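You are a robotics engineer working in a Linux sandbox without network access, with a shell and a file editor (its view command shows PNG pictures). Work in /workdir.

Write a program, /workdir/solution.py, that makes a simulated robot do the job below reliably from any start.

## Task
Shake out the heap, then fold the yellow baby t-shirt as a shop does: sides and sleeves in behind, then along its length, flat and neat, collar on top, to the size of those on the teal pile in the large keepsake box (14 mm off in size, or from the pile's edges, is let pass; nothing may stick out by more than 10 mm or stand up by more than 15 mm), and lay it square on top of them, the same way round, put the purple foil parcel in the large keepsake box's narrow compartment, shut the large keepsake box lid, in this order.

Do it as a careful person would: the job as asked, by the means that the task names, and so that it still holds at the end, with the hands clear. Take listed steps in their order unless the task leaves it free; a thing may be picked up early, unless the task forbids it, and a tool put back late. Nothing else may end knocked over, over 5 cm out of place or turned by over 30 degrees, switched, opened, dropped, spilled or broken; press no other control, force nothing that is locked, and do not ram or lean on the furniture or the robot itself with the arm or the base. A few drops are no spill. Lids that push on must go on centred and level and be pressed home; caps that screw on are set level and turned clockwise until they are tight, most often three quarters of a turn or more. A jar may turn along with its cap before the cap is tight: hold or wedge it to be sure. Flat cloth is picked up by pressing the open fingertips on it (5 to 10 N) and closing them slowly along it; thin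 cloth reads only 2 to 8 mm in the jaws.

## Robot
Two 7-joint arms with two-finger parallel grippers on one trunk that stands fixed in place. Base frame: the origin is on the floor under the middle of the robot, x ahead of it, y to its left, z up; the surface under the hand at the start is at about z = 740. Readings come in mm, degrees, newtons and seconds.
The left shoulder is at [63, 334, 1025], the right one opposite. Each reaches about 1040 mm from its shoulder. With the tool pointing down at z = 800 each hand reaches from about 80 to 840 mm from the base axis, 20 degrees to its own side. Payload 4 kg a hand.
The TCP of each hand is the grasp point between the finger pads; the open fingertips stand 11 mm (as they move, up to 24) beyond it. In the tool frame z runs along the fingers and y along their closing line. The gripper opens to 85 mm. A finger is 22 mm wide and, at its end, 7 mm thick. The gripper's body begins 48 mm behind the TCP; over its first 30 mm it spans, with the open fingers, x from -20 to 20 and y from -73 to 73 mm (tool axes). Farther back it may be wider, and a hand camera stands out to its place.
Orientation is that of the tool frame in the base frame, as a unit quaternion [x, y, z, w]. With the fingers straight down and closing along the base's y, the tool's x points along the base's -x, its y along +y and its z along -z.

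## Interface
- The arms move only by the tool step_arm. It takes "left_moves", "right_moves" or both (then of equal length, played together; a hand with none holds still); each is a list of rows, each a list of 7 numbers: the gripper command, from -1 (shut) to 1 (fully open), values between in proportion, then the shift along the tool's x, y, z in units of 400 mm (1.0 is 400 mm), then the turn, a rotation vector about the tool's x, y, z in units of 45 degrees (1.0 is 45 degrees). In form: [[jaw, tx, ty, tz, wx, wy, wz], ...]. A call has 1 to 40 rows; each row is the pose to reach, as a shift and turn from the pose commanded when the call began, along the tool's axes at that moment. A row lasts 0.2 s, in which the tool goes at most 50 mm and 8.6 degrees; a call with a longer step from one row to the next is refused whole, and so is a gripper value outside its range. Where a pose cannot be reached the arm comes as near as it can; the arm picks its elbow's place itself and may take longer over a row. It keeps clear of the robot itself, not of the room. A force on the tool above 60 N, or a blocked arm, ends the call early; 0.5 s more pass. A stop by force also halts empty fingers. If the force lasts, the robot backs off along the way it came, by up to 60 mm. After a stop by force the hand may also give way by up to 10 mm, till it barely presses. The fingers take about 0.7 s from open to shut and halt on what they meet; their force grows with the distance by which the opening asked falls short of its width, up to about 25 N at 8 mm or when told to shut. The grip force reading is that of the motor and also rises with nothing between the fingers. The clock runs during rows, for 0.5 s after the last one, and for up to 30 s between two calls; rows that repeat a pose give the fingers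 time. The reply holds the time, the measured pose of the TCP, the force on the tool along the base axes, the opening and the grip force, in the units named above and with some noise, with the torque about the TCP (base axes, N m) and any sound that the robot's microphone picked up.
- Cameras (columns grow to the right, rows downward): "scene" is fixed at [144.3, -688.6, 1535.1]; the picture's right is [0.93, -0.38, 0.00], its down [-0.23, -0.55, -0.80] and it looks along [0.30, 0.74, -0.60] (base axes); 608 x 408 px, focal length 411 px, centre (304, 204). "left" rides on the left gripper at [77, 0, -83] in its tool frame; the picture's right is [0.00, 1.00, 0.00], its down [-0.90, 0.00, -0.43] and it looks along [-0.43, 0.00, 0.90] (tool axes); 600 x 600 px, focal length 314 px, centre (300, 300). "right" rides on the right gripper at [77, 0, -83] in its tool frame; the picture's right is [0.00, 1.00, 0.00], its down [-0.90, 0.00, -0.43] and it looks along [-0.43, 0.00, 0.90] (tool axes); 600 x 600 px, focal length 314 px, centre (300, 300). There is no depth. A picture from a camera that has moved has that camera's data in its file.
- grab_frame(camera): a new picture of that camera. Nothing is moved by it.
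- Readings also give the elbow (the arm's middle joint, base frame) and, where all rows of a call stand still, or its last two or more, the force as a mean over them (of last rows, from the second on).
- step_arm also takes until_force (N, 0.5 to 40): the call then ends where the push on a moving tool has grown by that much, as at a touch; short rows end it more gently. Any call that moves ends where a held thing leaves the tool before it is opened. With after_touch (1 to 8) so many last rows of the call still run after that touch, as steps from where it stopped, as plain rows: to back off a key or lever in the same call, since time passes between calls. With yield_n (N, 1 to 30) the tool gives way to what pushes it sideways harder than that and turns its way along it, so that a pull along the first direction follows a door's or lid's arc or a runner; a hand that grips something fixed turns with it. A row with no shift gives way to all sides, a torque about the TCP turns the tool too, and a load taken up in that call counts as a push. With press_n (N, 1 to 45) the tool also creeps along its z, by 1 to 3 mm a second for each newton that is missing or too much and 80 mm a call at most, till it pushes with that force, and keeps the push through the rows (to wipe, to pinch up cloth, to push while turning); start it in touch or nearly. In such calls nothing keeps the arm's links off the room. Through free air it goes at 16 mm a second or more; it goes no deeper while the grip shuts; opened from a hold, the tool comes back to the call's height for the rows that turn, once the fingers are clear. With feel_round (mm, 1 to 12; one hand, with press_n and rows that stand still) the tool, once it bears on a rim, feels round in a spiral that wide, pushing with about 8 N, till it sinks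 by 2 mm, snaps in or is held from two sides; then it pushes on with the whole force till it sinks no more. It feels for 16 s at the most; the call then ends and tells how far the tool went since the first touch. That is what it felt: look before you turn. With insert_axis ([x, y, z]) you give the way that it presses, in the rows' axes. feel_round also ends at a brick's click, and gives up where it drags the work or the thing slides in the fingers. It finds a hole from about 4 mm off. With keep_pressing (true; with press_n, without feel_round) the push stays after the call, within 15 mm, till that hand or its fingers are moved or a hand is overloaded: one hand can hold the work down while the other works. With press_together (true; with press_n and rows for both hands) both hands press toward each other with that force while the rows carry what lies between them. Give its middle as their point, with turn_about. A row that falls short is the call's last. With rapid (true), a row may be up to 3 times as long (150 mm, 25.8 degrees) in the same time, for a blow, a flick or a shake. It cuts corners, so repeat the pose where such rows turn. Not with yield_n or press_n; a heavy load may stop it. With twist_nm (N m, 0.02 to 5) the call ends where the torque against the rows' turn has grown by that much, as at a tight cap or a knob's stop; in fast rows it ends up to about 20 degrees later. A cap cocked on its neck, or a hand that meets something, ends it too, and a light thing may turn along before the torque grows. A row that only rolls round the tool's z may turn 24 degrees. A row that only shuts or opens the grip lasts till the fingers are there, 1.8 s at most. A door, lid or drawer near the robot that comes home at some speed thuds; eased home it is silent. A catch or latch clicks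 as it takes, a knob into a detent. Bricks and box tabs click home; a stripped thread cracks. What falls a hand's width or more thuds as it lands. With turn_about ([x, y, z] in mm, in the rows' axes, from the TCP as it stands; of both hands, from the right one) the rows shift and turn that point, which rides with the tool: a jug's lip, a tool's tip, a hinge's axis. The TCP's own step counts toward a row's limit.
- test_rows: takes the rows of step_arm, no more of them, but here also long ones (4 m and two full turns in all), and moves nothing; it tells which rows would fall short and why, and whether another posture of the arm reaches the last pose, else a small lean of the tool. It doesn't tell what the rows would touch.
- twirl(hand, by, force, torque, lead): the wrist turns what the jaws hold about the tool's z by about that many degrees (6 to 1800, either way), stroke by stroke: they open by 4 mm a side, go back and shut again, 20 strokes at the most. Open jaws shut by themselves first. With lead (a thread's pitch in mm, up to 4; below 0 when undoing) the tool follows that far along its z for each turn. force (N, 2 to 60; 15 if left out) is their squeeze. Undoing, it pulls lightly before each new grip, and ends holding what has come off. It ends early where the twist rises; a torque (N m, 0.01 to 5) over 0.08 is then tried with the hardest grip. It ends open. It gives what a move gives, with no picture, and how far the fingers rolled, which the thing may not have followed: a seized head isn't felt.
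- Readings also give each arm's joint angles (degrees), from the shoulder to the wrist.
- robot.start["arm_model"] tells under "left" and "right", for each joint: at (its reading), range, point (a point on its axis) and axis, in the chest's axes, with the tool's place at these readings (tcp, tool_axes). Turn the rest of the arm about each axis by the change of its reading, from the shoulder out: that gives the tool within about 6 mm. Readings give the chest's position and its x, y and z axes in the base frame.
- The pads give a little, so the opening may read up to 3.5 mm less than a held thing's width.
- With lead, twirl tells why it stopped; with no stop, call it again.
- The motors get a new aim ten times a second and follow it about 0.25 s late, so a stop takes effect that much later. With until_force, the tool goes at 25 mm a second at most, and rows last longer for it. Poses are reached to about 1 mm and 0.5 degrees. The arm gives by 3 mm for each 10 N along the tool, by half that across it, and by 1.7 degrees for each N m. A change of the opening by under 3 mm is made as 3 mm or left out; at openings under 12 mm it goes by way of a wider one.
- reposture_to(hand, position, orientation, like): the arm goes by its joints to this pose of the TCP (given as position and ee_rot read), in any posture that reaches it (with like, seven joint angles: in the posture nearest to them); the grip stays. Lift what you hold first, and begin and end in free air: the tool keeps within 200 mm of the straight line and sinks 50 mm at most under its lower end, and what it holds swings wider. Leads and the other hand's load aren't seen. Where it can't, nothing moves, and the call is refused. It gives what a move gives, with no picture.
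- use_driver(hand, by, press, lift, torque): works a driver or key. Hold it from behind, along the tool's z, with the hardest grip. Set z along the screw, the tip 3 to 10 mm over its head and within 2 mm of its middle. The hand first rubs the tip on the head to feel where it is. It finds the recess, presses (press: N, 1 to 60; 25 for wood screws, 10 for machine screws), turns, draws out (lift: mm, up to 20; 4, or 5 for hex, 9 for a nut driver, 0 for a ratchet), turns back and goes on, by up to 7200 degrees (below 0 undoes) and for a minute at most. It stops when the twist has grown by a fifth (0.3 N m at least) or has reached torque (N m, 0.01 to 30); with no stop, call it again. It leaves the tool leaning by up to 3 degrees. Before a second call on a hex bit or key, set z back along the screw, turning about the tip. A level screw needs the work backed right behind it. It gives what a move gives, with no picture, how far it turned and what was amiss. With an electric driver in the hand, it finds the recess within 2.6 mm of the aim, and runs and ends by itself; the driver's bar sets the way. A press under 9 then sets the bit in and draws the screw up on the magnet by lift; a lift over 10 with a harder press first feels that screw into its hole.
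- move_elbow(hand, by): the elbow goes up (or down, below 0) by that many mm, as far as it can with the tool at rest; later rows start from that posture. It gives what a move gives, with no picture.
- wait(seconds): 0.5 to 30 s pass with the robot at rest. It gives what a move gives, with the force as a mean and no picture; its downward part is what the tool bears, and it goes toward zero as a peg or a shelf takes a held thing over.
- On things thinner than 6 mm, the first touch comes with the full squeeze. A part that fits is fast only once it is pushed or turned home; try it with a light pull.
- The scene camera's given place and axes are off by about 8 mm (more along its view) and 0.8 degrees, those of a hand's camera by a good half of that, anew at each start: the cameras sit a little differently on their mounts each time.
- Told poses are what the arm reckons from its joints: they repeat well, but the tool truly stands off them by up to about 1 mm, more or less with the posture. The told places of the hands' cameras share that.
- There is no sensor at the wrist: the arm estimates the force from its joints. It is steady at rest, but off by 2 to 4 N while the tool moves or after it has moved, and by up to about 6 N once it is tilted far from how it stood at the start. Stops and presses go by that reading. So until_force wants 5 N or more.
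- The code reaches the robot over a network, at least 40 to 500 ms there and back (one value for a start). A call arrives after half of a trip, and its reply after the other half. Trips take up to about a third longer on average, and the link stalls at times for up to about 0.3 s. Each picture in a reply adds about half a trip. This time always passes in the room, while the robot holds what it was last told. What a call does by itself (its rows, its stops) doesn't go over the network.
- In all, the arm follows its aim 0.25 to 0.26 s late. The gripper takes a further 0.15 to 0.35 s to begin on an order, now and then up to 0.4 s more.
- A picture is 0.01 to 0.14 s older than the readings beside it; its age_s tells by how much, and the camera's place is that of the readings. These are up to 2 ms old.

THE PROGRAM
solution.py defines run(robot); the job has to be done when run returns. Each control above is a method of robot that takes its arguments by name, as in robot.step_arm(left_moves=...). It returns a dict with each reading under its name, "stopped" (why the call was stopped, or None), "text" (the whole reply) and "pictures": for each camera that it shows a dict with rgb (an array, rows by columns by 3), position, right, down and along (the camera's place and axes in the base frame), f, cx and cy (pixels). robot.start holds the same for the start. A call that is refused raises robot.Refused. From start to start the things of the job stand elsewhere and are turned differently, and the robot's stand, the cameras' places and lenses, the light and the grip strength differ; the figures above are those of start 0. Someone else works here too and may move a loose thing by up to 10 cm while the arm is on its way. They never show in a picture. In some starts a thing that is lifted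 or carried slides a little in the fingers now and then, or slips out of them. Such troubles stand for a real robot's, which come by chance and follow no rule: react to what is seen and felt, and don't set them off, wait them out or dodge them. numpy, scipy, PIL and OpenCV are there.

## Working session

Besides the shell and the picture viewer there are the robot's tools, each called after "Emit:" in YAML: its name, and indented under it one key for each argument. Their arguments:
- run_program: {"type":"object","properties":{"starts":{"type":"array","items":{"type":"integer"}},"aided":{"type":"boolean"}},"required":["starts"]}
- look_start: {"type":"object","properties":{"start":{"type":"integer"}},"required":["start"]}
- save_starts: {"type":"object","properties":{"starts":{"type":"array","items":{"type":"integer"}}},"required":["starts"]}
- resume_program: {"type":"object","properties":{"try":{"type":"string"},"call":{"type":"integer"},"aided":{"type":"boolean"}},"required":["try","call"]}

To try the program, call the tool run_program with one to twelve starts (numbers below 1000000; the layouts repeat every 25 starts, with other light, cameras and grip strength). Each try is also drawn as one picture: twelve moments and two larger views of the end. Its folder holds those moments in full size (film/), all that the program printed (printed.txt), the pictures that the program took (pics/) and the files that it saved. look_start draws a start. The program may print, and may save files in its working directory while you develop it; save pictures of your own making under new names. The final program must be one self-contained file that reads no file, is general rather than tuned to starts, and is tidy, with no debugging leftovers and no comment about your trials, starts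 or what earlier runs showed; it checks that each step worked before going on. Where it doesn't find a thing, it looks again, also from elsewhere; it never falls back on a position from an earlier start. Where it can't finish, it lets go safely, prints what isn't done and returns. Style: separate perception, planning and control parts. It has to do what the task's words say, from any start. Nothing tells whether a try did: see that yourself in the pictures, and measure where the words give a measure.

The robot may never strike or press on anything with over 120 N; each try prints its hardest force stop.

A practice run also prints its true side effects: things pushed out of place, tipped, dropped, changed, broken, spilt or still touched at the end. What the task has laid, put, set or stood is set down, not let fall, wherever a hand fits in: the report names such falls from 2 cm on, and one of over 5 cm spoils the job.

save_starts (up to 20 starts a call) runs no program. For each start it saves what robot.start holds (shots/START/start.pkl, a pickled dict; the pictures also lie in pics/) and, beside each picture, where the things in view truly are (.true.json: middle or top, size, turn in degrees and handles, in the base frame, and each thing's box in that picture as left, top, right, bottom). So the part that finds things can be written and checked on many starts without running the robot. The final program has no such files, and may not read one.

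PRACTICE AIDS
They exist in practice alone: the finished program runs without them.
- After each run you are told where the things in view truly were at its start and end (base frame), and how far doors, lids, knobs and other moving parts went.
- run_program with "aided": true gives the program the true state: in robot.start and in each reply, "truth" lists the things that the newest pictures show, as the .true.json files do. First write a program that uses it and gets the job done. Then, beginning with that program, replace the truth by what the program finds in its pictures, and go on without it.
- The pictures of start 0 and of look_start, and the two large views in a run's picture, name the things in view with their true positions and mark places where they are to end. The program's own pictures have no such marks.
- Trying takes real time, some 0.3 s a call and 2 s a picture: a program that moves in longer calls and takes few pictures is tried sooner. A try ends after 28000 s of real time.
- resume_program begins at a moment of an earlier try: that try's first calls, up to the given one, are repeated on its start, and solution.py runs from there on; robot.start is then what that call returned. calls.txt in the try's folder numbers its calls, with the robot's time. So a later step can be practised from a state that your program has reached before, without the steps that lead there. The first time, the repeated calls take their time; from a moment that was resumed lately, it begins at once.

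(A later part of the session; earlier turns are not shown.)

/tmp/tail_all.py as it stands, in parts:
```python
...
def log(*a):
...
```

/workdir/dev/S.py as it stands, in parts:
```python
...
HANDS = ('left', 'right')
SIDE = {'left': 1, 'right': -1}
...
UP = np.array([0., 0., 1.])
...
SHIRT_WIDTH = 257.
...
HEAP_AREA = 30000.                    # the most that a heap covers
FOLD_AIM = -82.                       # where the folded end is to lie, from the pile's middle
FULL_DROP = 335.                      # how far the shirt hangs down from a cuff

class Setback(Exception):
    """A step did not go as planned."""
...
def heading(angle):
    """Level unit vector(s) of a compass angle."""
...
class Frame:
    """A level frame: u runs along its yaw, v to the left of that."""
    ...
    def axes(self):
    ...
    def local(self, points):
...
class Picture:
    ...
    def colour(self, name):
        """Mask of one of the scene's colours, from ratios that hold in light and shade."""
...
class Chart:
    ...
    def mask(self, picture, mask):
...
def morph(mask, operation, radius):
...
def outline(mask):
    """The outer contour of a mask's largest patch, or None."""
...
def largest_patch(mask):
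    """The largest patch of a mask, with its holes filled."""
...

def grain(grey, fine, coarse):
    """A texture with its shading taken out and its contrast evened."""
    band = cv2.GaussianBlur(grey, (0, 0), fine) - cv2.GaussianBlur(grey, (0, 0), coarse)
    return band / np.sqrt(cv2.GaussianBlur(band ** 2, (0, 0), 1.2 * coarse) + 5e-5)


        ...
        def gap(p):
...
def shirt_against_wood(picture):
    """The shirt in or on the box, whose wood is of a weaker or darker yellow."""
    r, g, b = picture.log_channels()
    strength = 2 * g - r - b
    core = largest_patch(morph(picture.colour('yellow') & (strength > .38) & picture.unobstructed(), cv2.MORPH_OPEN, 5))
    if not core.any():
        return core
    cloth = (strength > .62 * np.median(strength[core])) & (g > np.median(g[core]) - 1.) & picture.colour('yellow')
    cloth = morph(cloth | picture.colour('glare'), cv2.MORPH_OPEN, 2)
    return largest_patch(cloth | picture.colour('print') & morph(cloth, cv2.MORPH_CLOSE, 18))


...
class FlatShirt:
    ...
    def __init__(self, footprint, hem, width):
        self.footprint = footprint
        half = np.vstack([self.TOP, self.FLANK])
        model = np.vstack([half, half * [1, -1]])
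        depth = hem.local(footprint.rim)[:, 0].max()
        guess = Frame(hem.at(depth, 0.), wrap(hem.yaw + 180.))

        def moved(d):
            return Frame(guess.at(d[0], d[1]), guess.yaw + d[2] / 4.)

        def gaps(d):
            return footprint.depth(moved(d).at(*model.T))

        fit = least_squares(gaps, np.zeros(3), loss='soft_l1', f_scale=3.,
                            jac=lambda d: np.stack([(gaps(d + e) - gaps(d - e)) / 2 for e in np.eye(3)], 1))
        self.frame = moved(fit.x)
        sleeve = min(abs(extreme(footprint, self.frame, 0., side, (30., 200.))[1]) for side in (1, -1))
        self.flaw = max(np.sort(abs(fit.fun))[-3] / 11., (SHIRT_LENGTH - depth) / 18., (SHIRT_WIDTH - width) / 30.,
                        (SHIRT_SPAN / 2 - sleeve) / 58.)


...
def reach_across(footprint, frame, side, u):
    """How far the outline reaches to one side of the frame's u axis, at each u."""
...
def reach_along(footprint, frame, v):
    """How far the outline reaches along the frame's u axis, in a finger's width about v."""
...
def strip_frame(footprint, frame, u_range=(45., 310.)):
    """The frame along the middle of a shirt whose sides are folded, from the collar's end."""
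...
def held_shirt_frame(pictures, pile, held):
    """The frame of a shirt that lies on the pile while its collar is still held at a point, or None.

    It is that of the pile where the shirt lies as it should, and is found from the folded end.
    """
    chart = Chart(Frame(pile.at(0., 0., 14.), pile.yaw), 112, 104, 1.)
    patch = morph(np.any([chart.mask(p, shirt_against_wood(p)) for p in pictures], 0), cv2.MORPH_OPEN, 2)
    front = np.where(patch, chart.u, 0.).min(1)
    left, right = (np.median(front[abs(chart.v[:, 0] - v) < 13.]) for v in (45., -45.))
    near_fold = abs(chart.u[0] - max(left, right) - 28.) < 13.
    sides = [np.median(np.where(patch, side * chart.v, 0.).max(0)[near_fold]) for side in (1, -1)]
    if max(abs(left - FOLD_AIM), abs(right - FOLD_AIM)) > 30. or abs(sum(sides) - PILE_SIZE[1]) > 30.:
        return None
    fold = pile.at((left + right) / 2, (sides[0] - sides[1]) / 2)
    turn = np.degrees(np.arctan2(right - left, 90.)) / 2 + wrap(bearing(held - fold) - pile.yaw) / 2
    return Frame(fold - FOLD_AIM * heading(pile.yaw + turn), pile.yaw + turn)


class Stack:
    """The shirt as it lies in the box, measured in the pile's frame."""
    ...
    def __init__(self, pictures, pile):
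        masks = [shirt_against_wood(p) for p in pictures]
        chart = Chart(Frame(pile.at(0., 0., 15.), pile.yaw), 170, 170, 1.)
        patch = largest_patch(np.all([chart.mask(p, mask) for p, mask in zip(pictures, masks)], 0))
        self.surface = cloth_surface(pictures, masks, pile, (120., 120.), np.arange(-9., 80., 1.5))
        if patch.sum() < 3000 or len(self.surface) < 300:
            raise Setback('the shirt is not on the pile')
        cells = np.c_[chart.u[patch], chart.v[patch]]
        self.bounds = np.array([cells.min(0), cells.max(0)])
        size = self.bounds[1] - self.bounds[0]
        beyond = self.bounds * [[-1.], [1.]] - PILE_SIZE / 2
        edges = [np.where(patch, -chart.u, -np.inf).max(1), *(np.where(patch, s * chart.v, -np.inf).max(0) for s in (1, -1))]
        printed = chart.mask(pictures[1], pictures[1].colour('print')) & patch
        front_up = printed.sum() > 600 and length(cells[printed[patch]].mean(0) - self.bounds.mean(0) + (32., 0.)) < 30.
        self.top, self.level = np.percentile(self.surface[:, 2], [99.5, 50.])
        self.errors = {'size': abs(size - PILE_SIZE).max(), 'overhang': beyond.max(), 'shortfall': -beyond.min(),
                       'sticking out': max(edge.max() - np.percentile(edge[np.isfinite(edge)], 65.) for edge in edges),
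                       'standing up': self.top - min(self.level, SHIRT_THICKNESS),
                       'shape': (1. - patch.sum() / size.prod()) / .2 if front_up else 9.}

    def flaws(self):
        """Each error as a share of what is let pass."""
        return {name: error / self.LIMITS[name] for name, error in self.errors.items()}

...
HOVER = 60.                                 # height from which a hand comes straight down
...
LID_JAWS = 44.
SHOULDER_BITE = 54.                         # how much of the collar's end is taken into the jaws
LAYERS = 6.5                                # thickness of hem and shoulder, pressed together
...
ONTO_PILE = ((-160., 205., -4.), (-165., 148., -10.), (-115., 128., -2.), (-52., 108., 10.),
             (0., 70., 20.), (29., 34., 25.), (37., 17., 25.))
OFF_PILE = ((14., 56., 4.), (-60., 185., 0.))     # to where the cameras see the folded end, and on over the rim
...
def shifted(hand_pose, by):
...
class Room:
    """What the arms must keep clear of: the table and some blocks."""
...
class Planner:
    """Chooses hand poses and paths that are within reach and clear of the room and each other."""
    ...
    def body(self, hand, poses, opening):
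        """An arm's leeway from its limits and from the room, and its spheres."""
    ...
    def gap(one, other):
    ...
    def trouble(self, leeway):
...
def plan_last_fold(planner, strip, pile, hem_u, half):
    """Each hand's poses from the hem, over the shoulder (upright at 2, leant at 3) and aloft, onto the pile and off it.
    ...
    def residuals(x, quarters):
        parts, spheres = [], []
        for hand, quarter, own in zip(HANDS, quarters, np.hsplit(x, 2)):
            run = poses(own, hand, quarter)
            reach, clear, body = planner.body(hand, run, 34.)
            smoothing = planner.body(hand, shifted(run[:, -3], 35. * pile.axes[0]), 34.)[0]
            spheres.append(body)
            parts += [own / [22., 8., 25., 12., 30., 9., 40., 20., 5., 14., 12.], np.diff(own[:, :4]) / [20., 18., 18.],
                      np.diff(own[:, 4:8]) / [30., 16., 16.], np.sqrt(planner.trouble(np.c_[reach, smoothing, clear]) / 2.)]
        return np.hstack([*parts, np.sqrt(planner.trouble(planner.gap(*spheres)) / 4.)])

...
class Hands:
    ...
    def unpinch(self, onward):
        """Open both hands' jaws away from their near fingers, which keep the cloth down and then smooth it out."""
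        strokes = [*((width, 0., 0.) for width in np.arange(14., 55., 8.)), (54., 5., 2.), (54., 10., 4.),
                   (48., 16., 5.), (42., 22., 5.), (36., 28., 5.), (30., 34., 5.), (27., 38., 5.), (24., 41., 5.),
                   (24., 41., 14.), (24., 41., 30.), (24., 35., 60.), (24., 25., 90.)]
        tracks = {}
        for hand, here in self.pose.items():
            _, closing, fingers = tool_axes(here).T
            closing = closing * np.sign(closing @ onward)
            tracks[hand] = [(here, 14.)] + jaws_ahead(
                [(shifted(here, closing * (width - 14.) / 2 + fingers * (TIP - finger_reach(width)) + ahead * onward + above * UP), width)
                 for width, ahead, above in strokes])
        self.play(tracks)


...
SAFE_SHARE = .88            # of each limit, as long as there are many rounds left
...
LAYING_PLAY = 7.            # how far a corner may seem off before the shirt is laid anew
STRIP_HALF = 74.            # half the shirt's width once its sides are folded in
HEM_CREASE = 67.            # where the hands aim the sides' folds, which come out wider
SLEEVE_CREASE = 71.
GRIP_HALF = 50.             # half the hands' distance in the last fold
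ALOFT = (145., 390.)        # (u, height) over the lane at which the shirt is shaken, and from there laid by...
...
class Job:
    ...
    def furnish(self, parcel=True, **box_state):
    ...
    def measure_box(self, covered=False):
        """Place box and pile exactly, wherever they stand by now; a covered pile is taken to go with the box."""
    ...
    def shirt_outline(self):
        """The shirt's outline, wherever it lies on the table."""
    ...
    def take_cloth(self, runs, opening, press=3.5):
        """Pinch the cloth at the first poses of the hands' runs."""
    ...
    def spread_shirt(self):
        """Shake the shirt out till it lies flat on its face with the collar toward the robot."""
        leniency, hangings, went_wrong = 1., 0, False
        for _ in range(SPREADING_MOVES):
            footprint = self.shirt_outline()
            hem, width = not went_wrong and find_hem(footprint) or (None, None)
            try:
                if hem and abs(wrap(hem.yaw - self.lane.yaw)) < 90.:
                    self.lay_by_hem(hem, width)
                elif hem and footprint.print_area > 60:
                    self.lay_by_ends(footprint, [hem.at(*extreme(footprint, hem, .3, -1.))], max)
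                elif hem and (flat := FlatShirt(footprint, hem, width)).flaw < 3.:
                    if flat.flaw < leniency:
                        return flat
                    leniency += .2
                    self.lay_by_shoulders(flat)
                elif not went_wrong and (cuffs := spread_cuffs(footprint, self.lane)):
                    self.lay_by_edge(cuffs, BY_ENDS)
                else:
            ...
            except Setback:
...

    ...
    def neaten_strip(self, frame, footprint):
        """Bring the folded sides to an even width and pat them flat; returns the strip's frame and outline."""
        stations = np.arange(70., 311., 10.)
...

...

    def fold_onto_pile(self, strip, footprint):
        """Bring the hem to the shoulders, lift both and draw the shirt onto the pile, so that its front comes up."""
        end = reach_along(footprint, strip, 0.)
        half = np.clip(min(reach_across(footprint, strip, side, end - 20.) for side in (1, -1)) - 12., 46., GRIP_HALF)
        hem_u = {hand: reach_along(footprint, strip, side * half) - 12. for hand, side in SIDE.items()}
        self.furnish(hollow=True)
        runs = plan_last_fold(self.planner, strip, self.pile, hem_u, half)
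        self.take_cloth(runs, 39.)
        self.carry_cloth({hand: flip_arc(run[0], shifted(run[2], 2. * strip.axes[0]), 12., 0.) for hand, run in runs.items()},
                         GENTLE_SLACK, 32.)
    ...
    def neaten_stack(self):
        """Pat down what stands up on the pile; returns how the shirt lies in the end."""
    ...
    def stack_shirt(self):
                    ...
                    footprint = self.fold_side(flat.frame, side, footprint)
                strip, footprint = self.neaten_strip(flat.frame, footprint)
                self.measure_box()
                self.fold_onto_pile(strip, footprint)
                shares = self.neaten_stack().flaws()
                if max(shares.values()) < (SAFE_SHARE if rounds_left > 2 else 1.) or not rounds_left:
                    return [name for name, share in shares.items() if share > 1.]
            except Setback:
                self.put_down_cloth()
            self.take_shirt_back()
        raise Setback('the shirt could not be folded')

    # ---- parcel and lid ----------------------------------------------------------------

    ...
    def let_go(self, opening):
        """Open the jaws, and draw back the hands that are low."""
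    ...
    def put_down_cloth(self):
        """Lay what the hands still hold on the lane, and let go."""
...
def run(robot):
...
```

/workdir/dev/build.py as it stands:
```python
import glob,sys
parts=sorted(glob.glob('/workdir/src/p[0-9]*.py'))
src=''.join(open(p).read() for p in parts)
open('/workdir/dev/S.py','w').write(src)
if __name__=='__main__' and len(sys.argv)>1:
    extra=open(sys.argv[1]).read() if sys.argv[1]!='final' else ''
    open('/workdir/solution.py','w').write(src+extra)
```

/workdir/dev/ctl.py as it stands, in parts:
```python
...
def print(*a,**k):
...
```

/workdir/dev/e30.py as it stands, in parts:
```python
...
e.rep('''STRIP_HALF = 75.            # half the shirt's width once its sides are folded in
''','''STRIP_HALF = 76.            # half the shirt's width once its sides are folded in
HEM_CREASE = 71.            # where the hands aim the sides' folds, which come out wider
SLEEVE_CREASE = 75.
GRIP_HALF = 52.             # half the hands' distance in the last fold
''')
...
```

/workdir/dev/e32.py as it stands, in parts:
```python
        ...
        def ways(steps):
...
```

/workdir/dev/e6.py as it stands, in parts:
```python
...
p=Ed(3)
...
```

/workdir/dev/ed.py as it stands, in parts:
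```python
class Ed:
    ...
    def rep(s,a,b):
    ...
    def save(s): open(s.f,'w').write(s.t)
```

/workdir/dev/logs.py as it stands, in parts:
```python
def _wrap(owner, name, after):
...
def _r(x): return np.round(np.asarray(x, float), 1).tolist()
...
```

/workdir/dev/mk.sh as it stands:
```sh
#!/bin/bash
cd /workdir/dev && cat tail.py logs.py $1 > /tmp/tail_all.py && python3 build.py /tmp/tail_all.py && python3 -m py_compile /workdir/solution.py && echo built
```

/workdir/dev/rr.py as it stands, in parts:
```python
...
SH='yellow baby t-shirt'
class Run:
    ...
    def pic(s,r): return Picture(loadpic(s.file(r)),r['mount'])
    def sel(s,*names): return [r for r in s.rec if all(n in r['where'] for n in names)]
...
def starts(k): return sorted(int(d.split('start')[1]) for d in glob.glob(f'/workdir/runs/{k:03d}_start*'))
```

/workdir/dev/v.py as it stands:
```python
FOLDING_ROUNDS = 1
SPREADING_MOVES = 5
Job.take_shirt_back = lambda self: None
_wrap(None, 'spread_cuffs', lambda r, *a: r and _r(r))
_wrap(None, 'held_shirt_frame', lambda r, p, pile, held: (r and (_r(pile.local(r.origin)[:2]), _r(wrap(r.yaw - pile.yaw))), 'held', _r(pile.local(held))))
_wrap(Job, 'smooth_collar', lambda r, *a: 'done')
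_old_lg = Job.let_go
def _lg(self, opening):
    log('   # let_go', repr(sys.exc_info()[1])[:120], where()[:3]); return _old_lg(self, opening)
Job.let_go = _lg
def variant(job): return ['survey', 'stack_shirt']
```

```bash
cd /workdir/dev; cp -r ../src src_036; cat > e1.py <<'EOF'
from ed import Ed
e=Ed(0)
e.rep("FOLD_AIM = -82.                       # where the folded end is to lie, from the pile's middle\n",
      "FOLD_AIM = -86.                       # where the folded end is to lie, from the pile's middle\nHOLD_AIM = 41.                        # and where the hands hold the collar's end then\n")
e.save()
e=Ed(1)
e.rep("""    return largest_patch(cloth | picture.colour('print') & morph(cloth, cv2.MORPH_CLOSE, 18))
""","""    return largest_patch(cloth | morph(picture.colour('print'), cv2.MORPH_DILATE, 4) & convex(morph(cloth, cv2.MORPH_ERODE, 3)))
""")
e.rep('''def grain(grey''','''def convex(mask):
    """The convex hull of a mask's largest patch."""
    hull, contour = np.zeros(mask.shape, np.uint8), outline(mask)
    if contour is not None:
        cv2.fillConvexPoly(hull, cv2.convexHull(contour), 1)
    return hull > 0


def grain(grey''')
e.rep("It is that of the pile where the shirt lies as it should, and is found from the folded end.",
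      "It is that of the pile where the shirt lies as it should, and is found from that point and the folded end.")
e.rep("    return Frame(fold - FOLD_AIM * heading(pile.yaw + turn), pile.yaw + turn)",
      "    along = heading(pile.yaw + turn)\n    return Frame(fold + ((held - fold) @ along - FOLD_AIM - HOLD_AIM) / 2 * along, pile.yaw + turn)")
e.rep("> 30. or abs(sum(sides)","> 32. or abs(sum(sides)")
e.save()
e=Ed(2)
e.rep("(0., 70., 20.), (29., 34., 25.), (37., 17., 25.))","(4., 70., 20.), (33., 34., 25.), (HOLD_AIM, 17., 25.))")
e.rep("""            smoothing = planner.body(hand, shifted(run[:, -3], 35. * pile.axes[0]), 34.)[0]
""","""            smoothing = planner.body(hand, shifted(run[:, -3], 35. * pile.axes[0]), 34.)[0]
            at_hem = np.minimum(clear[:, :1], planner.body(hand, shifted(run[:, :1], HOVER * UP), 40.)[1])
""")
e.rep("np.sqrt(planner.trouble(np.c_[reach, smoothing, clear]) / 2.)]","np.sqrt(planner.trouble(np.c_[reach, smoothing, clear]) / 2.),\n                      np.sqrt(2. * planner.trouble(at_hem))]")
e.save()
EOF
python3 e1.py; python3 build.py; cat > t93.py <<'EOF'
from rr import *
import pickle,glob,re,time
import importlib.util
def load(d):
    src=''.join(open(p).read() for p in sorted(glob.glob(d+'/p[0-9]*.py'))); import types; m=types.ModuleType('old'); sys.modules['old']=m; exec(src,m.__dict__); return m
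O=load('/workdir/dev/src_036')
import S
ST={}
for f in glob.glob('/workdir/shots/*/start.pkl'): ST.setdefault(int(f.split('/')[-2])%25,f)
for d in sorted(glob.glob('/workdir/runs/03[456]_start*')):
    n=int(d.split('start')[1])
    if n%25 not in eval(sys.argv[1]): continue
    L=[l for l in open(d+'/log.txt') if 'plan_last_fold (' in l]
    if not L: continue
    x=eval(L[0].split('plan_last_fold')[1]); rec=pickle.load(open(d+'/rec.pkl','rb'))
    r=[r for r in rec if 'measure_box' in r['where'] and 'stack_shirt' in r['where']][0]; 
    start=pickle.load(open(ST[n%25],'rb'))
    for M in (O,S):
        F=lambda k:M.Frame(*r['state'][k])
        P=M.Planner(start,M.Room(740.,F('box'),F('parcel'),hollow=True))
        try: runs=M.plan_last_fold(P,M.Frame(np.array(x[4]),x[5]),F('pile'),x[0],x[2])
        except M.Setback as e: print(n,e); continue
        b={h:P.body(h,np.vstack([shifted(runs[h][0],60*UP),runs[h]]),40.) for h in HANDS}
        print(n,M.__name__[:1],'u0 %.0f'%F('lane').local(np.array(x[4]))[0],runs['left'][0,3:],runs['right'][0,3:],'reach',b['right'][0][:2].round(),b['left'][0][:2].round(),'clear',b['right'][1][:3].round(),b['right'][1].min().round(),'gap',P.gap(b['left'][2],b['right'][2])[:2].round())
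EOF
python3 t93.py '(0,5,7,9,12,16,19,23,8,11,14)'; python3 t90.py
```

```text
4200 o u0 73 [85.5 -0.2 -2.4] [51.2 27.5 34.2] reach [21. 20.] [26. 32.] clear [28. 18. 87.] 18.0 gap [53. 53.]
4200 S u0 73 [85.5 -0.2 -2.4] [50.4 27.9 33.7] reach [21. 19.] [26. 32.] clear [31. 21. 88.] 21.0 gap [53. 53.]
4205 o u0 65 [109.8  -0.4   1.2] [-120.1   12.1   20.9] reach [13. 17.] [62. 57.] clear [27. 11. 30.] 11.0 gap [50. 50.]
4205 S u0 65 [110.4  -0.2   0.5] [-124.    13.3   19.7] reach [14. 19.] [62. 56.] clear [35. 20. 32.] 20.0 gap [48. 48.]
4207 o u0 73 [62.5  9.3 18. ] [-138.3   23.5   21. ] reach [13. 15.] [11. 16.] clear [15.  9. 39.] 9.0 gap [20. 20.]
4207 S u0 73 [103.2   5.6 -23.7] [37.6 25.5 19.6] reach [18. 20.] [13. 17.] clear [27. 21. 54.] 21.0 gap [69. 69.]
4208 o u0 54 [-84.    1.8 -17.1] [-80.3  -2.8  16.2] reach [60. 54.] [52. 47.] clear [34. 26. 67.] 26.0 gap [22. 22.]
4208 S u0 54 [-83.9   1.8 -17.4] [-79.3  -3.1  16.2] reach [60. 55.] [52. 47.] clear [34. 26. 67.] 26.0 gap [22. 22.]
4212 o u0 69 [102.3   1.9  -8.8] [-121.7   21.9   35.4] reach [15. 14.] [12. 18.] clear [34. 13. 91.] 13.0 gap [75. 75.]
4212 S u0 69 [101.2   2.3 -11.4] [63.1 21.  41.4] reach [21. 19.] [14. 20.] clear [29. 22. 96.] 22.0 gap [78. 78.]
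4214 o u0 53 [98.7  0.2 -1.4] [-76.2  -0.7   3. ] reach [62. 57.] [55. 49.] clear [67. 50. 42.] 36.0 gap [22. 22.]
4214 S u0 53 [98.4  0.2 -1.4] [-75.8  -0.8   3. ] reach [62. 57.] [55. 49.] clear [67. 50. 43.] 36.0 gap [22. 22.]
4216 o u0 77 [96.2  0.4 -3.3] [57.8 29.7 47.2] reach [13.  8.] [63. 58.] clear [26. 16. 79.] 16.0 gap [78. 78.]
4216 S u0 77 [96.2  0.4 -3.3] [56.7 30.2 46. ] reach [11.  6.] [63. 58.] clear [30. 20. 81.] 20.0 gap [76. 76.]
4219 o u0 70 [100.1  -3.1  17.2] [-124.    17.4   25.7] reach [15. 18.] [69. 64.] clear [19. 11. 45.] 11.0 gap [33. 33.]
4219 S u0 70 [101.1  -0.7   3.7] [-126.7   18.2   24.4] reach [14. 16.] [65. 60.] clear [26. 20. 52.] 20.0 gap [57. 57.]
4223 o u0 64 [89.9  0.   5.7] [-135.    11.3   11.2] reach [ 9. 14.] [23. 29.] clear [ 6.  6. 63.] 6.0 gap [24. 24.]
4223 S u0 64 [ 89.1  -0.2 -11.1] [40.2 12.9 10.9] reach [16. 21.] [39. 45.] clear [23. 20. 64.] 20.0 gap [28. 28.]
4300 o u0 75 [91.  -0.   0.2] [-126.9   25.2   33.6] reach [16. 15.] [36. 43.] clear [14. 12. 66.] 12.0 gap [75. 75.]
4300 S u0 75 [90.2  0.  -2.3] [50.5 27.1 32.8] reach [20. 20.] [35. 42.] clear [31. 21. 81.] 21.0 gap [50. 50.]
4305 o u0 70 [108.4  -0.2   0.5] [-120.9   12.5   20.8] reach [14. 19.] [62. 56.] clear [28. 13. 32.] 13.0 gap [47. 47.]
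4305 S u0 70 [107.5   0.2  -0.6] [-123.4   13.    19.7] reach [13. 17.] [61. 56.] clear [34. 20. 35.] 20.0 gap [46. 46.]
4311 o u0 56 [ 93.8   0.9 -13.1] [-90.4   0.    5.9] reach [15. 21.] [15. 21.] clear [ 59.  49. 103.] 35.0 gap [57. 57.]
4311 S u0 56 [ 93.8   0.9 -13.1] [-90.4   0.    5.9] reach [15. 21.] [15. 21.] clear [ 59.  49. 103.] 35.0 gap [57. 57.]
4316 o u0 75 [93.2  0.2 -3.5] [57.7 28.3 44.8] reach [13.  9.] [63. 57.] clear [27. 18. 83.] 18.0 gap [65. 65.]
4316 S u0 75 [93.   0.2 -3.2] [56.6 29.4 44.6] reach [15. 10.] [62. 57.] clear [31. 21. 85.] 21.0 gap [65. 65.]
4323 o u0 68 [110.8   0.2  -0.5] [-118.1   12.4   23.1] reach [13. 17.] [68. 63.] clear [23. 16. 37.] 16.0 gap [49. 49.]
4323 S u0 68 [110.8   0.2  -0.5] [-119.8   12.8   22.4] reach [13. 17.] [68. 63.] clear [28. 21. 39.] 21.0 gap [47. 47.]
4400 o u0 66 [89.8  0.   0.1] [-127.2   24.3   32. ] reach [18. 18.] [54. 61.] clear [20. 15. 74.] 15.0 gap [75. 75.]
4400 S u0 66 [89.8  0.   0.1] [-128.2   23.9   30.4] reach [12. 12.] [54. 61.] clear [24. 19. 76.] 19.0 gap [75. 75.]
4405 o u0 56 [93.6 -0.3  5.5] [-124.3    8.9   13.1] reach [13. 19.] [65. 60.] clear [ 9.  7. 40.] 7.0 gap [31. 31.]
4405 S u0 56 [95.8 -0.6  6.2] [-128.9    9.1   11.3] reach [ 8. 13.] [66. 61.] clear [17. 14. 43.] 14.0 gap [24. 24.]
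4407 o u0 78 [64.4  8.2 17.1] [-136.9   23.6   22.1] reach [17. 19.] [ 9. 14.] clear [21. 14. 42.] 14.0 gap [19. 19.]
4407 S u0 78 [62.7  8.1 15.7] [-138.1   23.    20.6] reach [10. 13.] [10. 15.] clear [25. 19. 45.] 19.0 gap [20. 20.]
4408 o u0 57 [100.3   1.2  -6.4] [-81.3  -0.1   0.6] reach [64. 59.] [61. 56.] clear [63. 50. 88.] 35.0 gap [22. 22.]
4408 S u0 57 [-82.7   2.3 -17.9] [-76.5  -4.   16.6] reach [62. 56.] [51. 46.] clear [32. 22. 50.] 22.0 gap [21. 21.]
4409 o u0 70 [63.5  8.8 17.7] [-119.8   17.1   29.9] reach [18. 20.] [12. 17.] clear [30. 19. 79.] 19.0 gap [37. 37.]
4409 S u0 70 [64.6  9.5 20.1] [-120.3   17.4   29.7] reach [19. 21.] [13. 17.] clear [31. 21. 80.] 21.0 gap [30. 30.]
4412 o u0 65 [73.   4.5 14.6] [-119.    19.5   35.2] reach [17. 17.] [12. 17.] clear [30. 16. 96.] 16.0 gap [61. 61.]
4412 S u0 65 [101.    3.1 -16.1] [64.8 18.4 39.2] reach [19. 18.] [13. 19.] clear [ 30.  23. 108.] 23.0 gap [80. 80.]
4414 o u0 47 [100.8   0.4  -2.3] [-76.3  -0.5   2. ] reach [62. 56.] [54. 48.] clear [65. 50. 39.] 37.0 gap [22. 22.]
4414 S u0 47 [99.   0.2 -1.5] [-76.   -0.7   2.8] reach [61. 56.] [55. 49.] clear [62. 50. 38.] 37.0 gap [22. 22.]
4419 o u0 64 [92.4 -0.2  4.2] [-124.7   17.5   25.3] reach [16. 19.] [66. 60.] clear [25. 18. 66.] 18.0 gap [64. 64.]
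4419 S u0 64 [91.9  0.  -0.9] [-125.7   18.1   25.2] reach [18. 20.] [66. 60.] clear [26. 21. 68.] 21.0 gap [71. 71.]
4423 o u0 74 [ 82.9  -1.7 -13.8] [42.3 12.9 11.7] reach [15. 20.] [17. 23.] clear [15. 10. 68.] 10.0 gap [27. 27.]
4423 S u0 74 [ 83.1  -1.5 -12.1] [36.9 14.  10.5] reach [17. 22.] [17. 23.] clear [22. 20. 70.] 20.0 gap [27. 27.]
4400 0 1541 1297 [-34.3  -2. ] [-82. -81.  87.  78.] 0.8720925905251015
4400 1 1403 1211 [-34.6  -2.1] [-83. -80.  87.  77.] 0.883664293742975
4403 0 1557 1284 [-38.5  -0.9] [-81. -85.  84.  83.] 0.8502164502164502
4403 1 1490 1288 [-37.4  -0.5] [-83. -84.  84.  82.] 0.8581992641223577
4403 2 1441 1247 [-37.9  -0.1] [-83. -84.  84.  82.] 0.8651973162109516
4405 0 1744 1349 [-36.    1.2] [-83. -80.  90.  72.] 0.8836324916337085
4405 1 1931 1391 [-36.4   2. ] [-84. -80.  89.  72.] 0.8889184666869486
4407 0 1786 1347 [-47.4  -6. ] [-79. -76.  88.  76.] 0.8734242042231327
4408 0 6679 1521 [-44.9   1.8] [-81. -90.  91.  69.] 0.8430963873043733
4408 1 4079 1515 [-44.8   2. ] [-84. -88.  91.  71.] 0.8434860736747529
4409 0 1341 1335 [-38.5  -3.2] [-74. -77. 101.  82.] 0.8444923629829291
4409 1 1273 1263 [-37.9  -2.4] [-75. -75.  99.  78.] 0.8837427691383066
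4412 0 1183 1181 [-41.1   4.4] [-82. -79.  80.  83.] 0.8587105624142661
4412 1 1198 1198 [-39.9   4.1] [-84. -78.  80.  83.] 0.8581275564308438
4412 2 1180 1180 [-39.7   2.8] [-84. -77.  80.  84.] 0.8612331464929556
4414 0 2498 1375 [-37.2  11.5] [-76. -74.  95.  80.] 0.8937495253284727
4414 1 2793 1337 [-38.2  10.6] [-77. -71.  95.  83.] 0.8940274841437632
4414 2 1777 1279 [-37.1  11.1] [-79. -70.  94.  84.] 0.889460250731927
4419 0 1409 1332 [-42.9   1.7] [-80. -78.  91.  75.] 0.9115162634254481
4419 1 1294 1260 [-42.7   1.4] [-81. -78.  91.  76.] 0.9070522500755059
4424 0 4594 1554 [-42.7   0.4] [-85. -82.  83.  73.] 0.8412442396313364
4424 1 4527 1439 [-40.9   3.3] [-88. -83.  83.  73.] 0.8421427500374868
4424 2 4488 1467 [-40.3   3.1] [-89. -82.  82.  72.] 0.8534214323688007
```

```bash
cd /workdir/dev; cat > t94.py <<'EOF'
from rr import *
for n in starts(36):
    R=Run(n,'036'); rs=R.sel('measure_stack','neaten_stack')
    if len(rs)<3: continue
    T=rs[-1]['truth']; pile=R.st(rs[-1],'pile')
    if n==4400:
        for k,v in T.items():
            if 'shirt' in k or 'teal' in k: print(k,v)
    st=Stack([R.pic(r) for r in rs[-3:]],pile); t=T[SH]
    print(n,t.get('size'),t.get('turn'),pile.local(np.array(t['centre'])),'top',t['top_z']-pile.origin[2],'| seen',st.bounds[1]-st.bounds[0],st.bounds.mean(0),round(st.top,1),round(st.level,1),{k:round(v,2) for k,v in st.flaws().items()})
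EOF
python3 t94.py
```

```text
yellow baby t-shirt {'name': 'yellow baby t-shirt', 'centre': [498.0, 15.0, 795.0], 'corners': [[427.0, -57.0, 787.0], [585.0, -57.0, 791.0], [593.0, 75.0, 788.0], [434.0, 91.0, 784.0]], 'top_z': 813.0, 'own_corners': [[581.0, 22.0, 794.0], [582.0, -8.0, 794.0], [501.0, 50.0, 807.0], [477.0, -18.0, 794.0]], 'lies_open': 0.27, 'neck': [586.0, 11.0, 798.0]}
folded teal t-shirt {'name': 'folded teal t-shirt', 'centre': [515.0, 12.0, 754.0], 'size': [163.0, 178.0, 20.0], 'yaw': -94.0, 'tilt': 0, 'foot_top_z': [742.0, 766.0]}
4400 None None [-8.7 -2.8 11. ] top 28.999903908926967 | seen [170. 157.] [ 2.  -1.5] 30.0 21.0 {'size': np.float64(0.57), 'overhang': np.float64(-0.12), 'shortfall': np.float64(0.43), 'sticking out': np.float64(0.55), 'standing up': np.float64(0.67), 'shape': np.float64(0.58)}
4403 None None [-11.8  -1.5  12. ] top 30.999952036704713 | seen [167. 166.] [ 0.5 -1. ] 31.5 21.0 {'size': np.float64(0.79), 'overhang': np.float64(0.21), 'shortfall': np.float64(0.43), 'sticking out': np.float64(0.55), 'standing up': np.float64(0.77), 'shape': np.float64(0.67)}
4405 None None [-9.8 -2.8 12.7] top 30.69990394456738 | seen [173. 152.] [ 2.5 -4. ] 30.0 22.5 {'size': np.float64(0.79), 'overhang': np.float64(0.0), 'shortfall': np.float64(0.68), 'sticking out': np.float64(0.3), 'standing up': np.float64(0.67), 'shape': np.float64(0.56)}
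4407 None None [-10.3   2.3  13. ] top 38.0 | seen [167. 152.] [4.5 0. ] 37.5 24.0 {'size': np.float64(0.79), 'overhang': np.float64(-0.08), 'shortfall': np.float64(0.71), 'sticking out': np.float64(0.5), 'standing up': np.float64(1.17), 'shape': np.float64(0.63)}
4408 None None [-12.4 -10.   12.2] top 30.19990400032725 | seen [175. 159.] [ 3.5 -8.5] 31.5 24.0 {'size': np.float64(0.29), 'overhang': np.float64(0.54), 'shortfall': np.float64(0.75), 'sticking out': np.float64(0.8), 'standing up': np.float64(0.77), 'shape': np.float64(0.78)}
4409 None None [-4.2 -1.4 11.9] top 30.899759772946595 | seen [174. 153.] [12.   1.5] 31.5 22.5 {'size': np.float64(0.71), 'overhang': np.float64(0.83), 'shortfall': np.float64(1.0), 'sticking out': np.float64(0.6), 'standing up': np.float64(0.77), 'shape': np.float64(0.58)}
4412 None None [-14.2   2.9  12.1] top 33.099952000016856 | seen [164. 161.] [-2.   3.5] 33.0 21.0 {'size': np.float64(1.0), 'overhang': np.float64(0.21), 'shortfall': np.float64(0.64), 'sticking out': np.float64(0.6), 'standing up': np.float64(0.87), 'shape': np.float64(0.69)}
4414 None None [-5.5  7.6 12.1] top 35.09995203674703 | seen [173. 154.] [7.5 7. ] 31.5 24.0 {'size': np.float64(0.64), 'overhang': np.float64(0.42), 'shortfall': np.float64(0.82), 'sticking out': np.float64(0.3), 'standing up': np.float64(0.77), 'shape': np.float64(0.55)}
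4419 None None [-7.7 -1.  12. ] top 33.0 | seen [172. 154.] [ 5. -1.] 30.0 24.0 {'size': np.float64(0.64), 'overhang': np.float64(0.17), 'shortfall': np.float64(0.57), 'sticking out': np.float64(0.52), 'standing up': np.float64(0.67), 'shape': np.float64(0.46)}
4424 None None [-12.4  -0.9  11.8] top 31.799952000127973 | seen [171. 154.] [-3.5 -5. ] 31.5 21.0 {'size': np.float64(0.64), 'overhang': np.float64(0.04), 'shortfall': np.float64(0.68), 'sticking out': np.float64(1.0), 'standing up': np.float64(0.77), 'shape': np.float64(0.73)}
```

```bash
cd /workdir/dev; cat > e2.py <<'EOF'
from ed import Ed
e=Ed(0)
e.rep("FOLD_AIM = -86. ","FOLD_AIM = -89. ").rep("HOLD_AIM = 41. ","HOLD_AIM = 39. ").save()
e=Ed(1)
e.rep("+ (32., 0.)) < 30.","+ (38., 0.)) < 30.")
e.rep("(SHIRT_WIDTH - width) / 30.","(SHIRT_WIDTH - width) / 36.")
e.rep('''    def flaws(self):''','''    def __str__(self):
        (long, wide), (u, v) = self.bounds[1] - self.bounds[0], self.bounds.mean(0)
        return f'{long:.0f} by {wide:.0f} mm, {self.top:.0f} mm high, {u:+.0f} and {v:+.0f} mm off its middle'

    def flaws(self):''')
e.save()
e=Ed(2)
e.rep("SHOULDER_BITE = 54.","SHOULDER_BITE = 60.")
e.rep("(4., 70., 20.), (33., 34., 25.)","(2., 70., 20.), (31., 34., 25.)")
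e.save()
e=Ed(3)
e.rep("""        strokes = [*((width, 0., 0.) for width in np.arange(14., 55., 8.)), (54., 5., 2.), (54., 10., 4.),
                   (48., 16., 5.), (42., 22., 5.), (36., 28., 5.), (30., 34., 5.), (27., 38., 5.), (24., 41., 5.),
                   (24., 41., 14.), (24., 41., 30.), (24., 35., 60.), (24., 25., 90.)]
""","""        strokes = [*((width, 0., 0.) for width in np.linspace(14., SHOULDER_BITE, 7)), (60., 5., 2.), (60., 10., 4.),
                   *((70. - ahead, ahead, 5.) for ahead in (16., 22., 28., 34., 40.)), (27., 44., 5.), (24., 47., 5.),
                   (24., 47., 14.), (24., 47., 30.), (24., 40., 60.), (24., 28., 90.)]
""")
e.save()
e=Ed(4)
e.rep("STRIP_HALF = 74. ","STRIP_HALF = 76. ").rep("HEM_CREASE = 67. ","HEM_CREASE = 70. ").rep("SLEEVE_CREASE = 71.","SLEEVE_CREASE = 74.")
e.rep("""and pat them flat; returns the strip's frame and outline.""","""and pat them flat.""")
e.rep("""        footprint = self.shirt_outline()
        return strip_frame(footprint, frame), footprint
""",'''
    def take_hem(self, frame):
        """Pinch the hem of the shirt whose sides are folded; returns that strip's frame and the hands' further ways."""
        for _ in range(3):
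            footprint = self.shirt_outline()
            strip = strip_frame(footprint, frame)
            end = reach_along(footprint, strip, 0.)
            half = np.clip(min(reach_across(footprint, strip, side, end - 20.) for side in (1, -1)) - 12., 47., GRIP_HALF)
            hem_u = {hand: reach_along(footprint, strip, side * half) - 10. for hand, side in SIDE.items()}
            self.measure_box()
            self.furnish(hollow=True)
            try:
                runs = plan_last_fold(self.planner, strip, self.pile, hem_u, half)
                self.take_cloth(runs, 37.)
                return strip, runs
            except Setback:
                self.let_go(37.)
                self.furnish()
        raise Setback('the hem could not be taken')
''')
e.rep("def fold_onto_pile(self, strip, footprint):","def fold_onto_pile(self, frame):")
e.rep("""        end = reach_along(footprint, strip, 0.)
        half = np.clip(min(reach_across(footprint, strip, side, end - 20.) for side in (1, -1)) - 12., 46., GRIP_HALF)
        hem_u = {hand: reach_along(footprint, strip, side * half) - 12. for hand, side in SIDE.items()}
        self.furnish(hollow=True)
        runs = plan_last_fold(self.planner, strip, self.pile, hem_u, half)
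        self.take_cloth(runs, 39.)
""","""        strip, runs = self.take_hem(frame)
""")
e.rep("GRIP_HALF = 50. ","GRIP_HALF = 52. ")
e.rep("""                strip, footprint = self.neaten_strip(flat.frame, footprint)
                self.measure_box()
                self.fold_onto_pile(strip, footprint)
                shares = self.neaten_stack().flaws()
                if max(shares.values()) < (SAFE_SHARE if rounds_left > 2 else 1.) or not rounds_left:
                    return [name for name, share in shares.items() if share > 1.]
            except Setback:
                self.put_down_cloth()
""","""                self.neaten_strip(flat.frame, footprint)
                self.fold_onto_pile(flat.frame)
                stack = self.neaten_stack()
                print(f'The shirt lies on the pile: {stack}.')
                flaws = [name for name, share in stack.flaws().items() if share > (SAFE_SHARE if rounds_left > 2 else 1.)]
                if not flaws or not rounds_left:
                    return flaws
                print(f"Folding anew, to mend its {', '.join(flaws)}.")
            except Setback as setback:
                print(f'Folding anew, as {setback}.')
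                self.put_down_cloth()
""")
e.save()
EOF
python3 e2.py; python3 build.py; cat dry.py | head -80; grep -n neaten_strip logs.py tail.py
```

```text
"""kinematic dry run of the whole job with scripted perception"""
import build,sys,time,pickle,numpy as np,cv2,json
import S
from S import *
from kin import Kin
from geo import load
from scipy.spatial.transform import Rotation as Rot
np.set_printoptions(precision=0,suppress=True,linewidth=200)
EDGE=json.load(open('/workdir/dev/edges.json'))
class Fake:
    class Refused(Exception): pass
    def __init__(s,n):
        s.start,s.T=load(n); s.K={h:Kin(s.start,h) for h in HANDS}
        s.q={h:np.array(s.start[h+'_joint angles']) for h in HANDS}; s.w={h:85 for h in HANDS}; s.t=0; s.n=0
        s.p={h:np.array(s.start[h+'_position']) for h in HANDS}; s.R={h:Rot.from_quat(s.start[h+'_ee_rot']) for h in HANDS}
        s.issues=[]; s.job=None; s.held=3.; s.drift=0
    def reply(s,stopped=None):
        r=dict(t=s.t,stopped=stopped,text='')
        for h in HANDS:
            r.update({h+'_position':s.p[h].tolist(),h+'_ee_rot':s.R[h].as_quat().tolist(),h+'_gripper_width':max(s.w[h],s.held),h+'_joint angles':s.q[h].tolist(),h+'_elbow':s.K[h].fk(s.q[h])[2][3].tolist(),h+'_grip_force':10.})
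        return r
    def where(s):
        f=sys._getframe(); names=[]
        while f:
            if f.f_code.co_filename.endswith('S.py') and isinstance(f.f_locals.get('self'),Job): names.append(f.f_code.co_name)
            f=f.f_back
        return '<'.join(names[:3])
    def step_arm(s,left_moves=None,right_moves=None,rapid=False,until_force=None):
        M={h:m for h,m in(('left',left_moves),('right',right_moves)) if m}; p0=dict(s.p); R0=dict(s.R); bad={}; worst=[99,99]
        n=len(next(iter(M.values()))); stopped=None
        if until_force and 'take_parcel' not in s.where(): n=max(1,n-(7 if n<17 else 3)); stopped='touch'
        for i in range(n):
            B=[]
            for h,m in M.items():
                r=np.array(m[i]); p=p0[h]+R0[h].apply(r[1:4]*400); R=R0[h]*Rot.from_rotvec(r[4:]*45,degrees=True); f=3 if rapid else 1
                if np.linalg.norm(p-s.p[h])>50*f or np.degrees((s.R[h].inv()*R).magnitude())>8.6*f: bad['long']=(h,i,np.linalg.norm(p-s.p[h]).round(),np.degrees((s.R[h].inv()*R).magnitude()).round(1))
                q,ok=s.K[h].ik(p,R.as_matrix(),s.q[h],iters=12,margin=.5); s.p[h]=p; s.R[h]=R; s.w[h]=(r[0]+1)*42.5
                # pull the elbow back up, as the planner assumes
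                x=pose_of(p+TIP*R.apply([0,0,1]),R.as_matrix(),0.); arm=s.job.planner.arms[h]; e=arm.links(x,tool_axes(x))[0]
                _,_,P,A=s.K[h].fk(q); s.drift=max(s.drift,length(P[3]-e))
                if ELBOW:
                    Jm=np.vstack([np.cross(A,p-P).T/300,A.T]); null=np.linalg.svd(Jm)[2][-1]; de=np.cross(A[:3],P[3]-P[:3]).T@null[:3]
                    q=np.clip(q+np.degrees(np.clip(de@(e-P[3])/(de@de+300),-.08,.08))*null,s.K[h].lo+1,s.K[h].hi-1); q,ok=s.K[h].ik(p,R.as_matrix(),q,iters=8,margin=.5)
                s.q[h]=q
                if not ok: bad.setdefault('reach',(h,i,p.round(),q.round()))
            for h in HANDS:
                R=s.R[h].as_matrix(); x=pose_of(s.p[h]+TIP*R[:,2],R,0.); P=s.K[h].fk(s.q[h])[2]
                B.append(s.job.planner.arms[h].spheres(x,R,P[3],P[5],s.w[h]))
                if 'shut_lid'!=s.where()[:8]: worst[0]=min(worst[0],s.job.planner.room.clearance(*B[-1]))
                trunk=(length(B[-1][0][:-2,:2])-B[-1][1][:-2]-110)[B[-1][0][:-2,2]<1150]
                if len(trunk) and trunk.min()<0: bad['trunk']=(h,trunk.min().round())
            worst[1]=min(worst[1],Planner.gap(*B)); s.t+=.2
        s.t+=1; s.n+=1
        if worst[0]<6 and not(until_force or '_parcel' in s.where()): bad['room']=round(worst[0])
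        if worst[1]<5: bad['gap']=round(worst[1])
        if bad: s.issues.append((s.n,s.where(),bad))
        return s.reply(stopped)
    def reposture_to(s,hand,position,orientation,like):
        s.p[hand]=np.array(position); s.R[hand]=Rot.from_quat(orientation); s.q[hand],ok=s.K[hand].ik(s.p[hand],s.R[hand].as_matrix(),like); return s.reply()
    def move_elbow(s,hand,by): return s.reply()
    def wait(s,seconds): return s.reply()
    def grab_frame(s,camera):
        R=s.R[camera]; return dict(pictures={camera:dict(position=s.p[camera]+R.apply([77,0,-83]),right=R.apply([0,1,0]),down=R.apply([-.9,0,-.43]),along=R.apply([-.43,0,.9]),f=314,cx=300,cy=300)})
def poly_fp(pts,printed=0):
    F=Footprint.__new__(Footprint); pts=np.array(pts); F.chart=c=Chart(Frame(pts.mean(0),0.),360,360,1.)
    m=np.zeros(c.u.shape,np.uint8); cv2.fillPoly(m,[((pts-c.frame.origin)[:,:2]+360).astype(np.int32)],1); F.mask=m>0
    F.area=F.mask.sum(); F.cut_off=False; F.print_area=printed; F.middle=c.points[F.mask].mean(0); F.rim=resample(c.place(outline(F.mask)))
    F.depths=distance_transform_edt(F.mask)-distance_transform_edt(~F.mask); return F
FULL=[(12,0),(1,45),(31,98),(85,200),(135,170),(145,128),(355,128),(355,0)]; FOLDED=[(12,0),(1,45),(20,80),(355,80),(355,0)]; HALF=[(12,0),(1,45),(20,80),(180,80),(180,0)]
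CORNER=[(12,0),(1,45),(31,98),(85,200),(135,170),(145,120),(355,72),(355,0)]; FOLDED=[(12,0),(1,45),(20,76),(160,84),(355,72),(355,0)]; NEAT=[(12,0),(1,45),(20,75),(355,72),(355,0)]
def sym(l,r): return np.array(l+[(u,-v) for u,v in r[::-1]],float)
def dry(n):
    R=Fake(n); T=R.T; nar=T["large keepsake box's narrow compartment"]; a=nar['yaw']+90; box=Frame(np.array(nar['top'])+101*heading(a+90),a); box.origin[2]=740
    pc=T['purple foil parcel']; heap=np.r_[T['yellow baby t-shirt']['centre'][:2],740.]; J=R.job=Job(R); st=dict(k=0)
    S.find_table=lambda *a:(EDGE[n],1100,-1000,1100); S.locate_box=lambda *a:box; S.refine_box=lambda *a:box; S.find_pile=lambda *a:Frame(box.at(-3,32,44),box.yaw)
    S.find_parcel=lambda *a:J.parcel or Frame(np.r_[pc['centre'][:2],740.],pc['yaw']); S.locate_shirt=lambda *a:heap if J.shirt is None else J.shirt; S.calibrate_mount=lambda *a:np.zeros(6)
    S.pile_moved=lambda *a,**k:False; S.nearest_cloth=lambda *a:130.; S.parcel_in_slot=S.lid_is_shut=lambda *a:True
    class K(Stack):
        def __init__(s,*a): s.errors=dict(shape=.5,size=5.); s.errors['standing up']=[19,14,10][min(st.setdefault('s',0),2)]; st['s']+=1; s.surface=np.array([[-55.,0,25],[0,0,25],[52,50,18],[52,-50,18]]); s.bounds=np.array([[-85.,-80],[90,80]])
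        def bumps(s,*a): return [(-40,40),(60,-40),(-56,-48),(66,48)]
logs.py:27:_wrap(Job, 'neaten_strip', lambda r, s, *a: ([_r(reach_across(r[1], r[0], side, np.arange(30., 341., 30.))) for side in (1, -1)]))
```

```bash
cd /workdir/dev; python3 - <<'EOF'
t=open('logs.py').read()
old=[l for l in t.split('\n') if "'neaten_strip'" in l][0]
t=t.replace(old,"_wrap(None, 'strip_frame', lambda r, fp, *a: ([_r(reach_across(fp, r, side, np.arange(30., 341., 30.))) for side in (1, -1)]))")
open('logs.py','w').write(t)
t=open('dry.py').read()
t=t.replace("s.errors=dict(shape=.5,size=5.);","s.top=30.; s.errors=dict(shape=.5,size=5.);")
open('dry.py','w').write(t)
EOF
(python3 dry.py stack_shirt,stow_parcel,shut_lid 23 7 5 0 16 12 > /tmp/d1.txt 2>&1 &  python3 dry.py stack_shirt,stow_parcel,shut_lid 19 8 14 1 2 10 > /tmp/d2.txt 2>&1; wait); cut -c1-260 /tmp/d1.txt /tmp/d2.txt
```

```text
   view [[[115, 346], [98, 307], [78, 261]], [[515, 342], [531, 299], [550, 247]]]
The shirt lies on the pile: 175 by 160 mm, 30 mm high, +2 and +0 mm off its middle.
23 lane [352. 102. 740.] 16.0 boxleft -68 yaw 21 parcel [312. 240.] calls 147 t 446 cpu 13 drift 131 
   view [[[99, 350], [85, 308], [69, 258]], [[515, 337], [532, 295], [553, 243]]]
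The shirt lies on the pile: 175 by 160 mm, 30 mm high, +2 and +0 mm off its middle.
7 lane [397. 206. 740.] 0.0 boxleft -44 yaw 12 parcel [182. 267.] calls 147 t 450 cpu 11 drift 112 
   view [[[92, 327], [64, 294], [27, 250]], [[511, 340], [527, 298], [546, 246]]]
The shirt lies on the pile: 175 by 160 mm, 30 mm high, +2 and +0 mm off its middle.
5 lane [295. 157. 740.] 16.0 boxleft -53 yaw 27 parcel [253. 269.] calls 147 t 452 cpu 13 drift 165 
   view [[[95, 335], [74, 296], [48, 248]], [[97, 295], [100, 342], [103, 388]]]
The shirt lies on the pile: 175 by 160 mm, 30 mm high, +2 and +0 mm off its middle.
0 lane [352. 412. 740.] -8.0 boxleft 121 yaw -4 parcel [153. 321.] calls 137 t 422 cpu 9 drift 72 
   view [[[89, 340], [68, 301], [41, 251]], [[91, 296], [93, 343], [95, 391]]]
The shirt lies on the pile: 175 by 160 mm, 30 mm high, +2 and +0 mm off its middle.
16 lane [199. 533. 740.] 0.0 boxleft 283 yaw 2 parcel [176. 281.] calls 137 t 428 cpu 11 drift 96 
   view [[[84, 349], [67, 307], [45, 255]], [[516, 332], [536, 292], [562, 241]]]
The shirt lies on the pile: 175 by 160 mm, 30 mm high, +2 and +0 mm off its middle.
12 lane [403. 287. 740.] -8.0 boxleft -23 yaw 9 parcel [190. 278.] calls 147 t 448 cpu 9 drift 99 
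   view [[[116, 358], [100, 318], [82, 272]], [[512, 336], [529, 294], [550, 243]]]
The shirt lies on the pile: 175 by 160 mm, 30 mm high, +2 and +0 mm off its middle.
19 lane [295. 325. 740.] 0.0 boxleft 55 yaw 16 parcel [198. 271.] calls 137 t 430 cpu 12 drift 72 
   view [[[118, 303], [92, 272], [58, 230]], [[511, 348], [527, 305], [545, 254]]]
The shirt lies on the pile: 175 by 160 mm, 30 mm high, +2 and +0 mm off its middle.
8 lane [256. -83. 740.] 8.0 boxleft -293 yaw 14 parcel [247. 275.] calls 137 t 426 cpu 10 drift 82 
     75 send<inspect<shirt_outline {'gap': 3}
   view [[[528, 286], [522, 336], [517, 384]], [[514, 336], [539, 299], [573, 251]]]
The shirt lies on the pile: 175 by 160 mm, 30 mm high, +2 and +0 mm off its middle.
14 lane [205.  -4. 740.] 8.0 boxleft -214 yaw 16 parcel [255. 249.] calls 137 t 427 cpu 12 drift 546 
     60 take_cloth<turn_over<fold_side {'room': 6}
     108 pat<neaten_stack<stack_shirt {'reach': ('right', 11, array([ 425., -333.,  859.]), array([ 136.,  -94.,   56.,  121., -105., -116.,  174.]))}
     114 pat<neaten_stack<stack_shirt {'reach': ('right', 11, array([ 425., -333.,  859.]), array([ 136.,  -94.,   56.,  121., -105., -116.,  174.]))}
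   view [[[79, 353], [62, 309], [41, 257]], [[514, 345], [530, 302], [550, 251]]]
The shirt lies on the pile: 175 by 160 mm, 30 mm high, +2 and +0 mm off its middle.
1 lane [346. 183. 740.] 0.0 boxleft -87 yaw -17 parcel [168. 279.] calls 137 t 427 cpu 8 drift 87 
   view [[[86, 351], [72, 307], [54, 256]], [[514, 341], [531, 299], [553, 248]]]
The shirt lies on the pile: 175 by 160 mm, 30 mm high, +2 and +0 mm off its middle.
2 lane [349. 207. 740.] 0.0 boxleft -43 yaw 5 parcel [211. 283.] calls 147 t 447 cpu 10 drift 163 
   view [[[86, 352], [72, 308], [56, 256]], [[513, 340], [532, 299], [555, 248]]]
The shirt lies on the pile: 175 by 160 mm, 30 mm high, +2 and +0 mm off its middle.
10 lane [298. 313. 740.] 0.0 boxleft 63 yaw -9 parcel [185. 266.] calls 137 t 425 cpu 8 drift 176 
```

```bash
cd /workdir/dev; sed -i "s/return \['survey', 'stack_shirt'\]/return ['survey', 'stack_shirt', 'stow_parcel', 'shut_lid']/" v.py; ./mk.sh v.py; cp -r ../src src_037
```

```text
built
```

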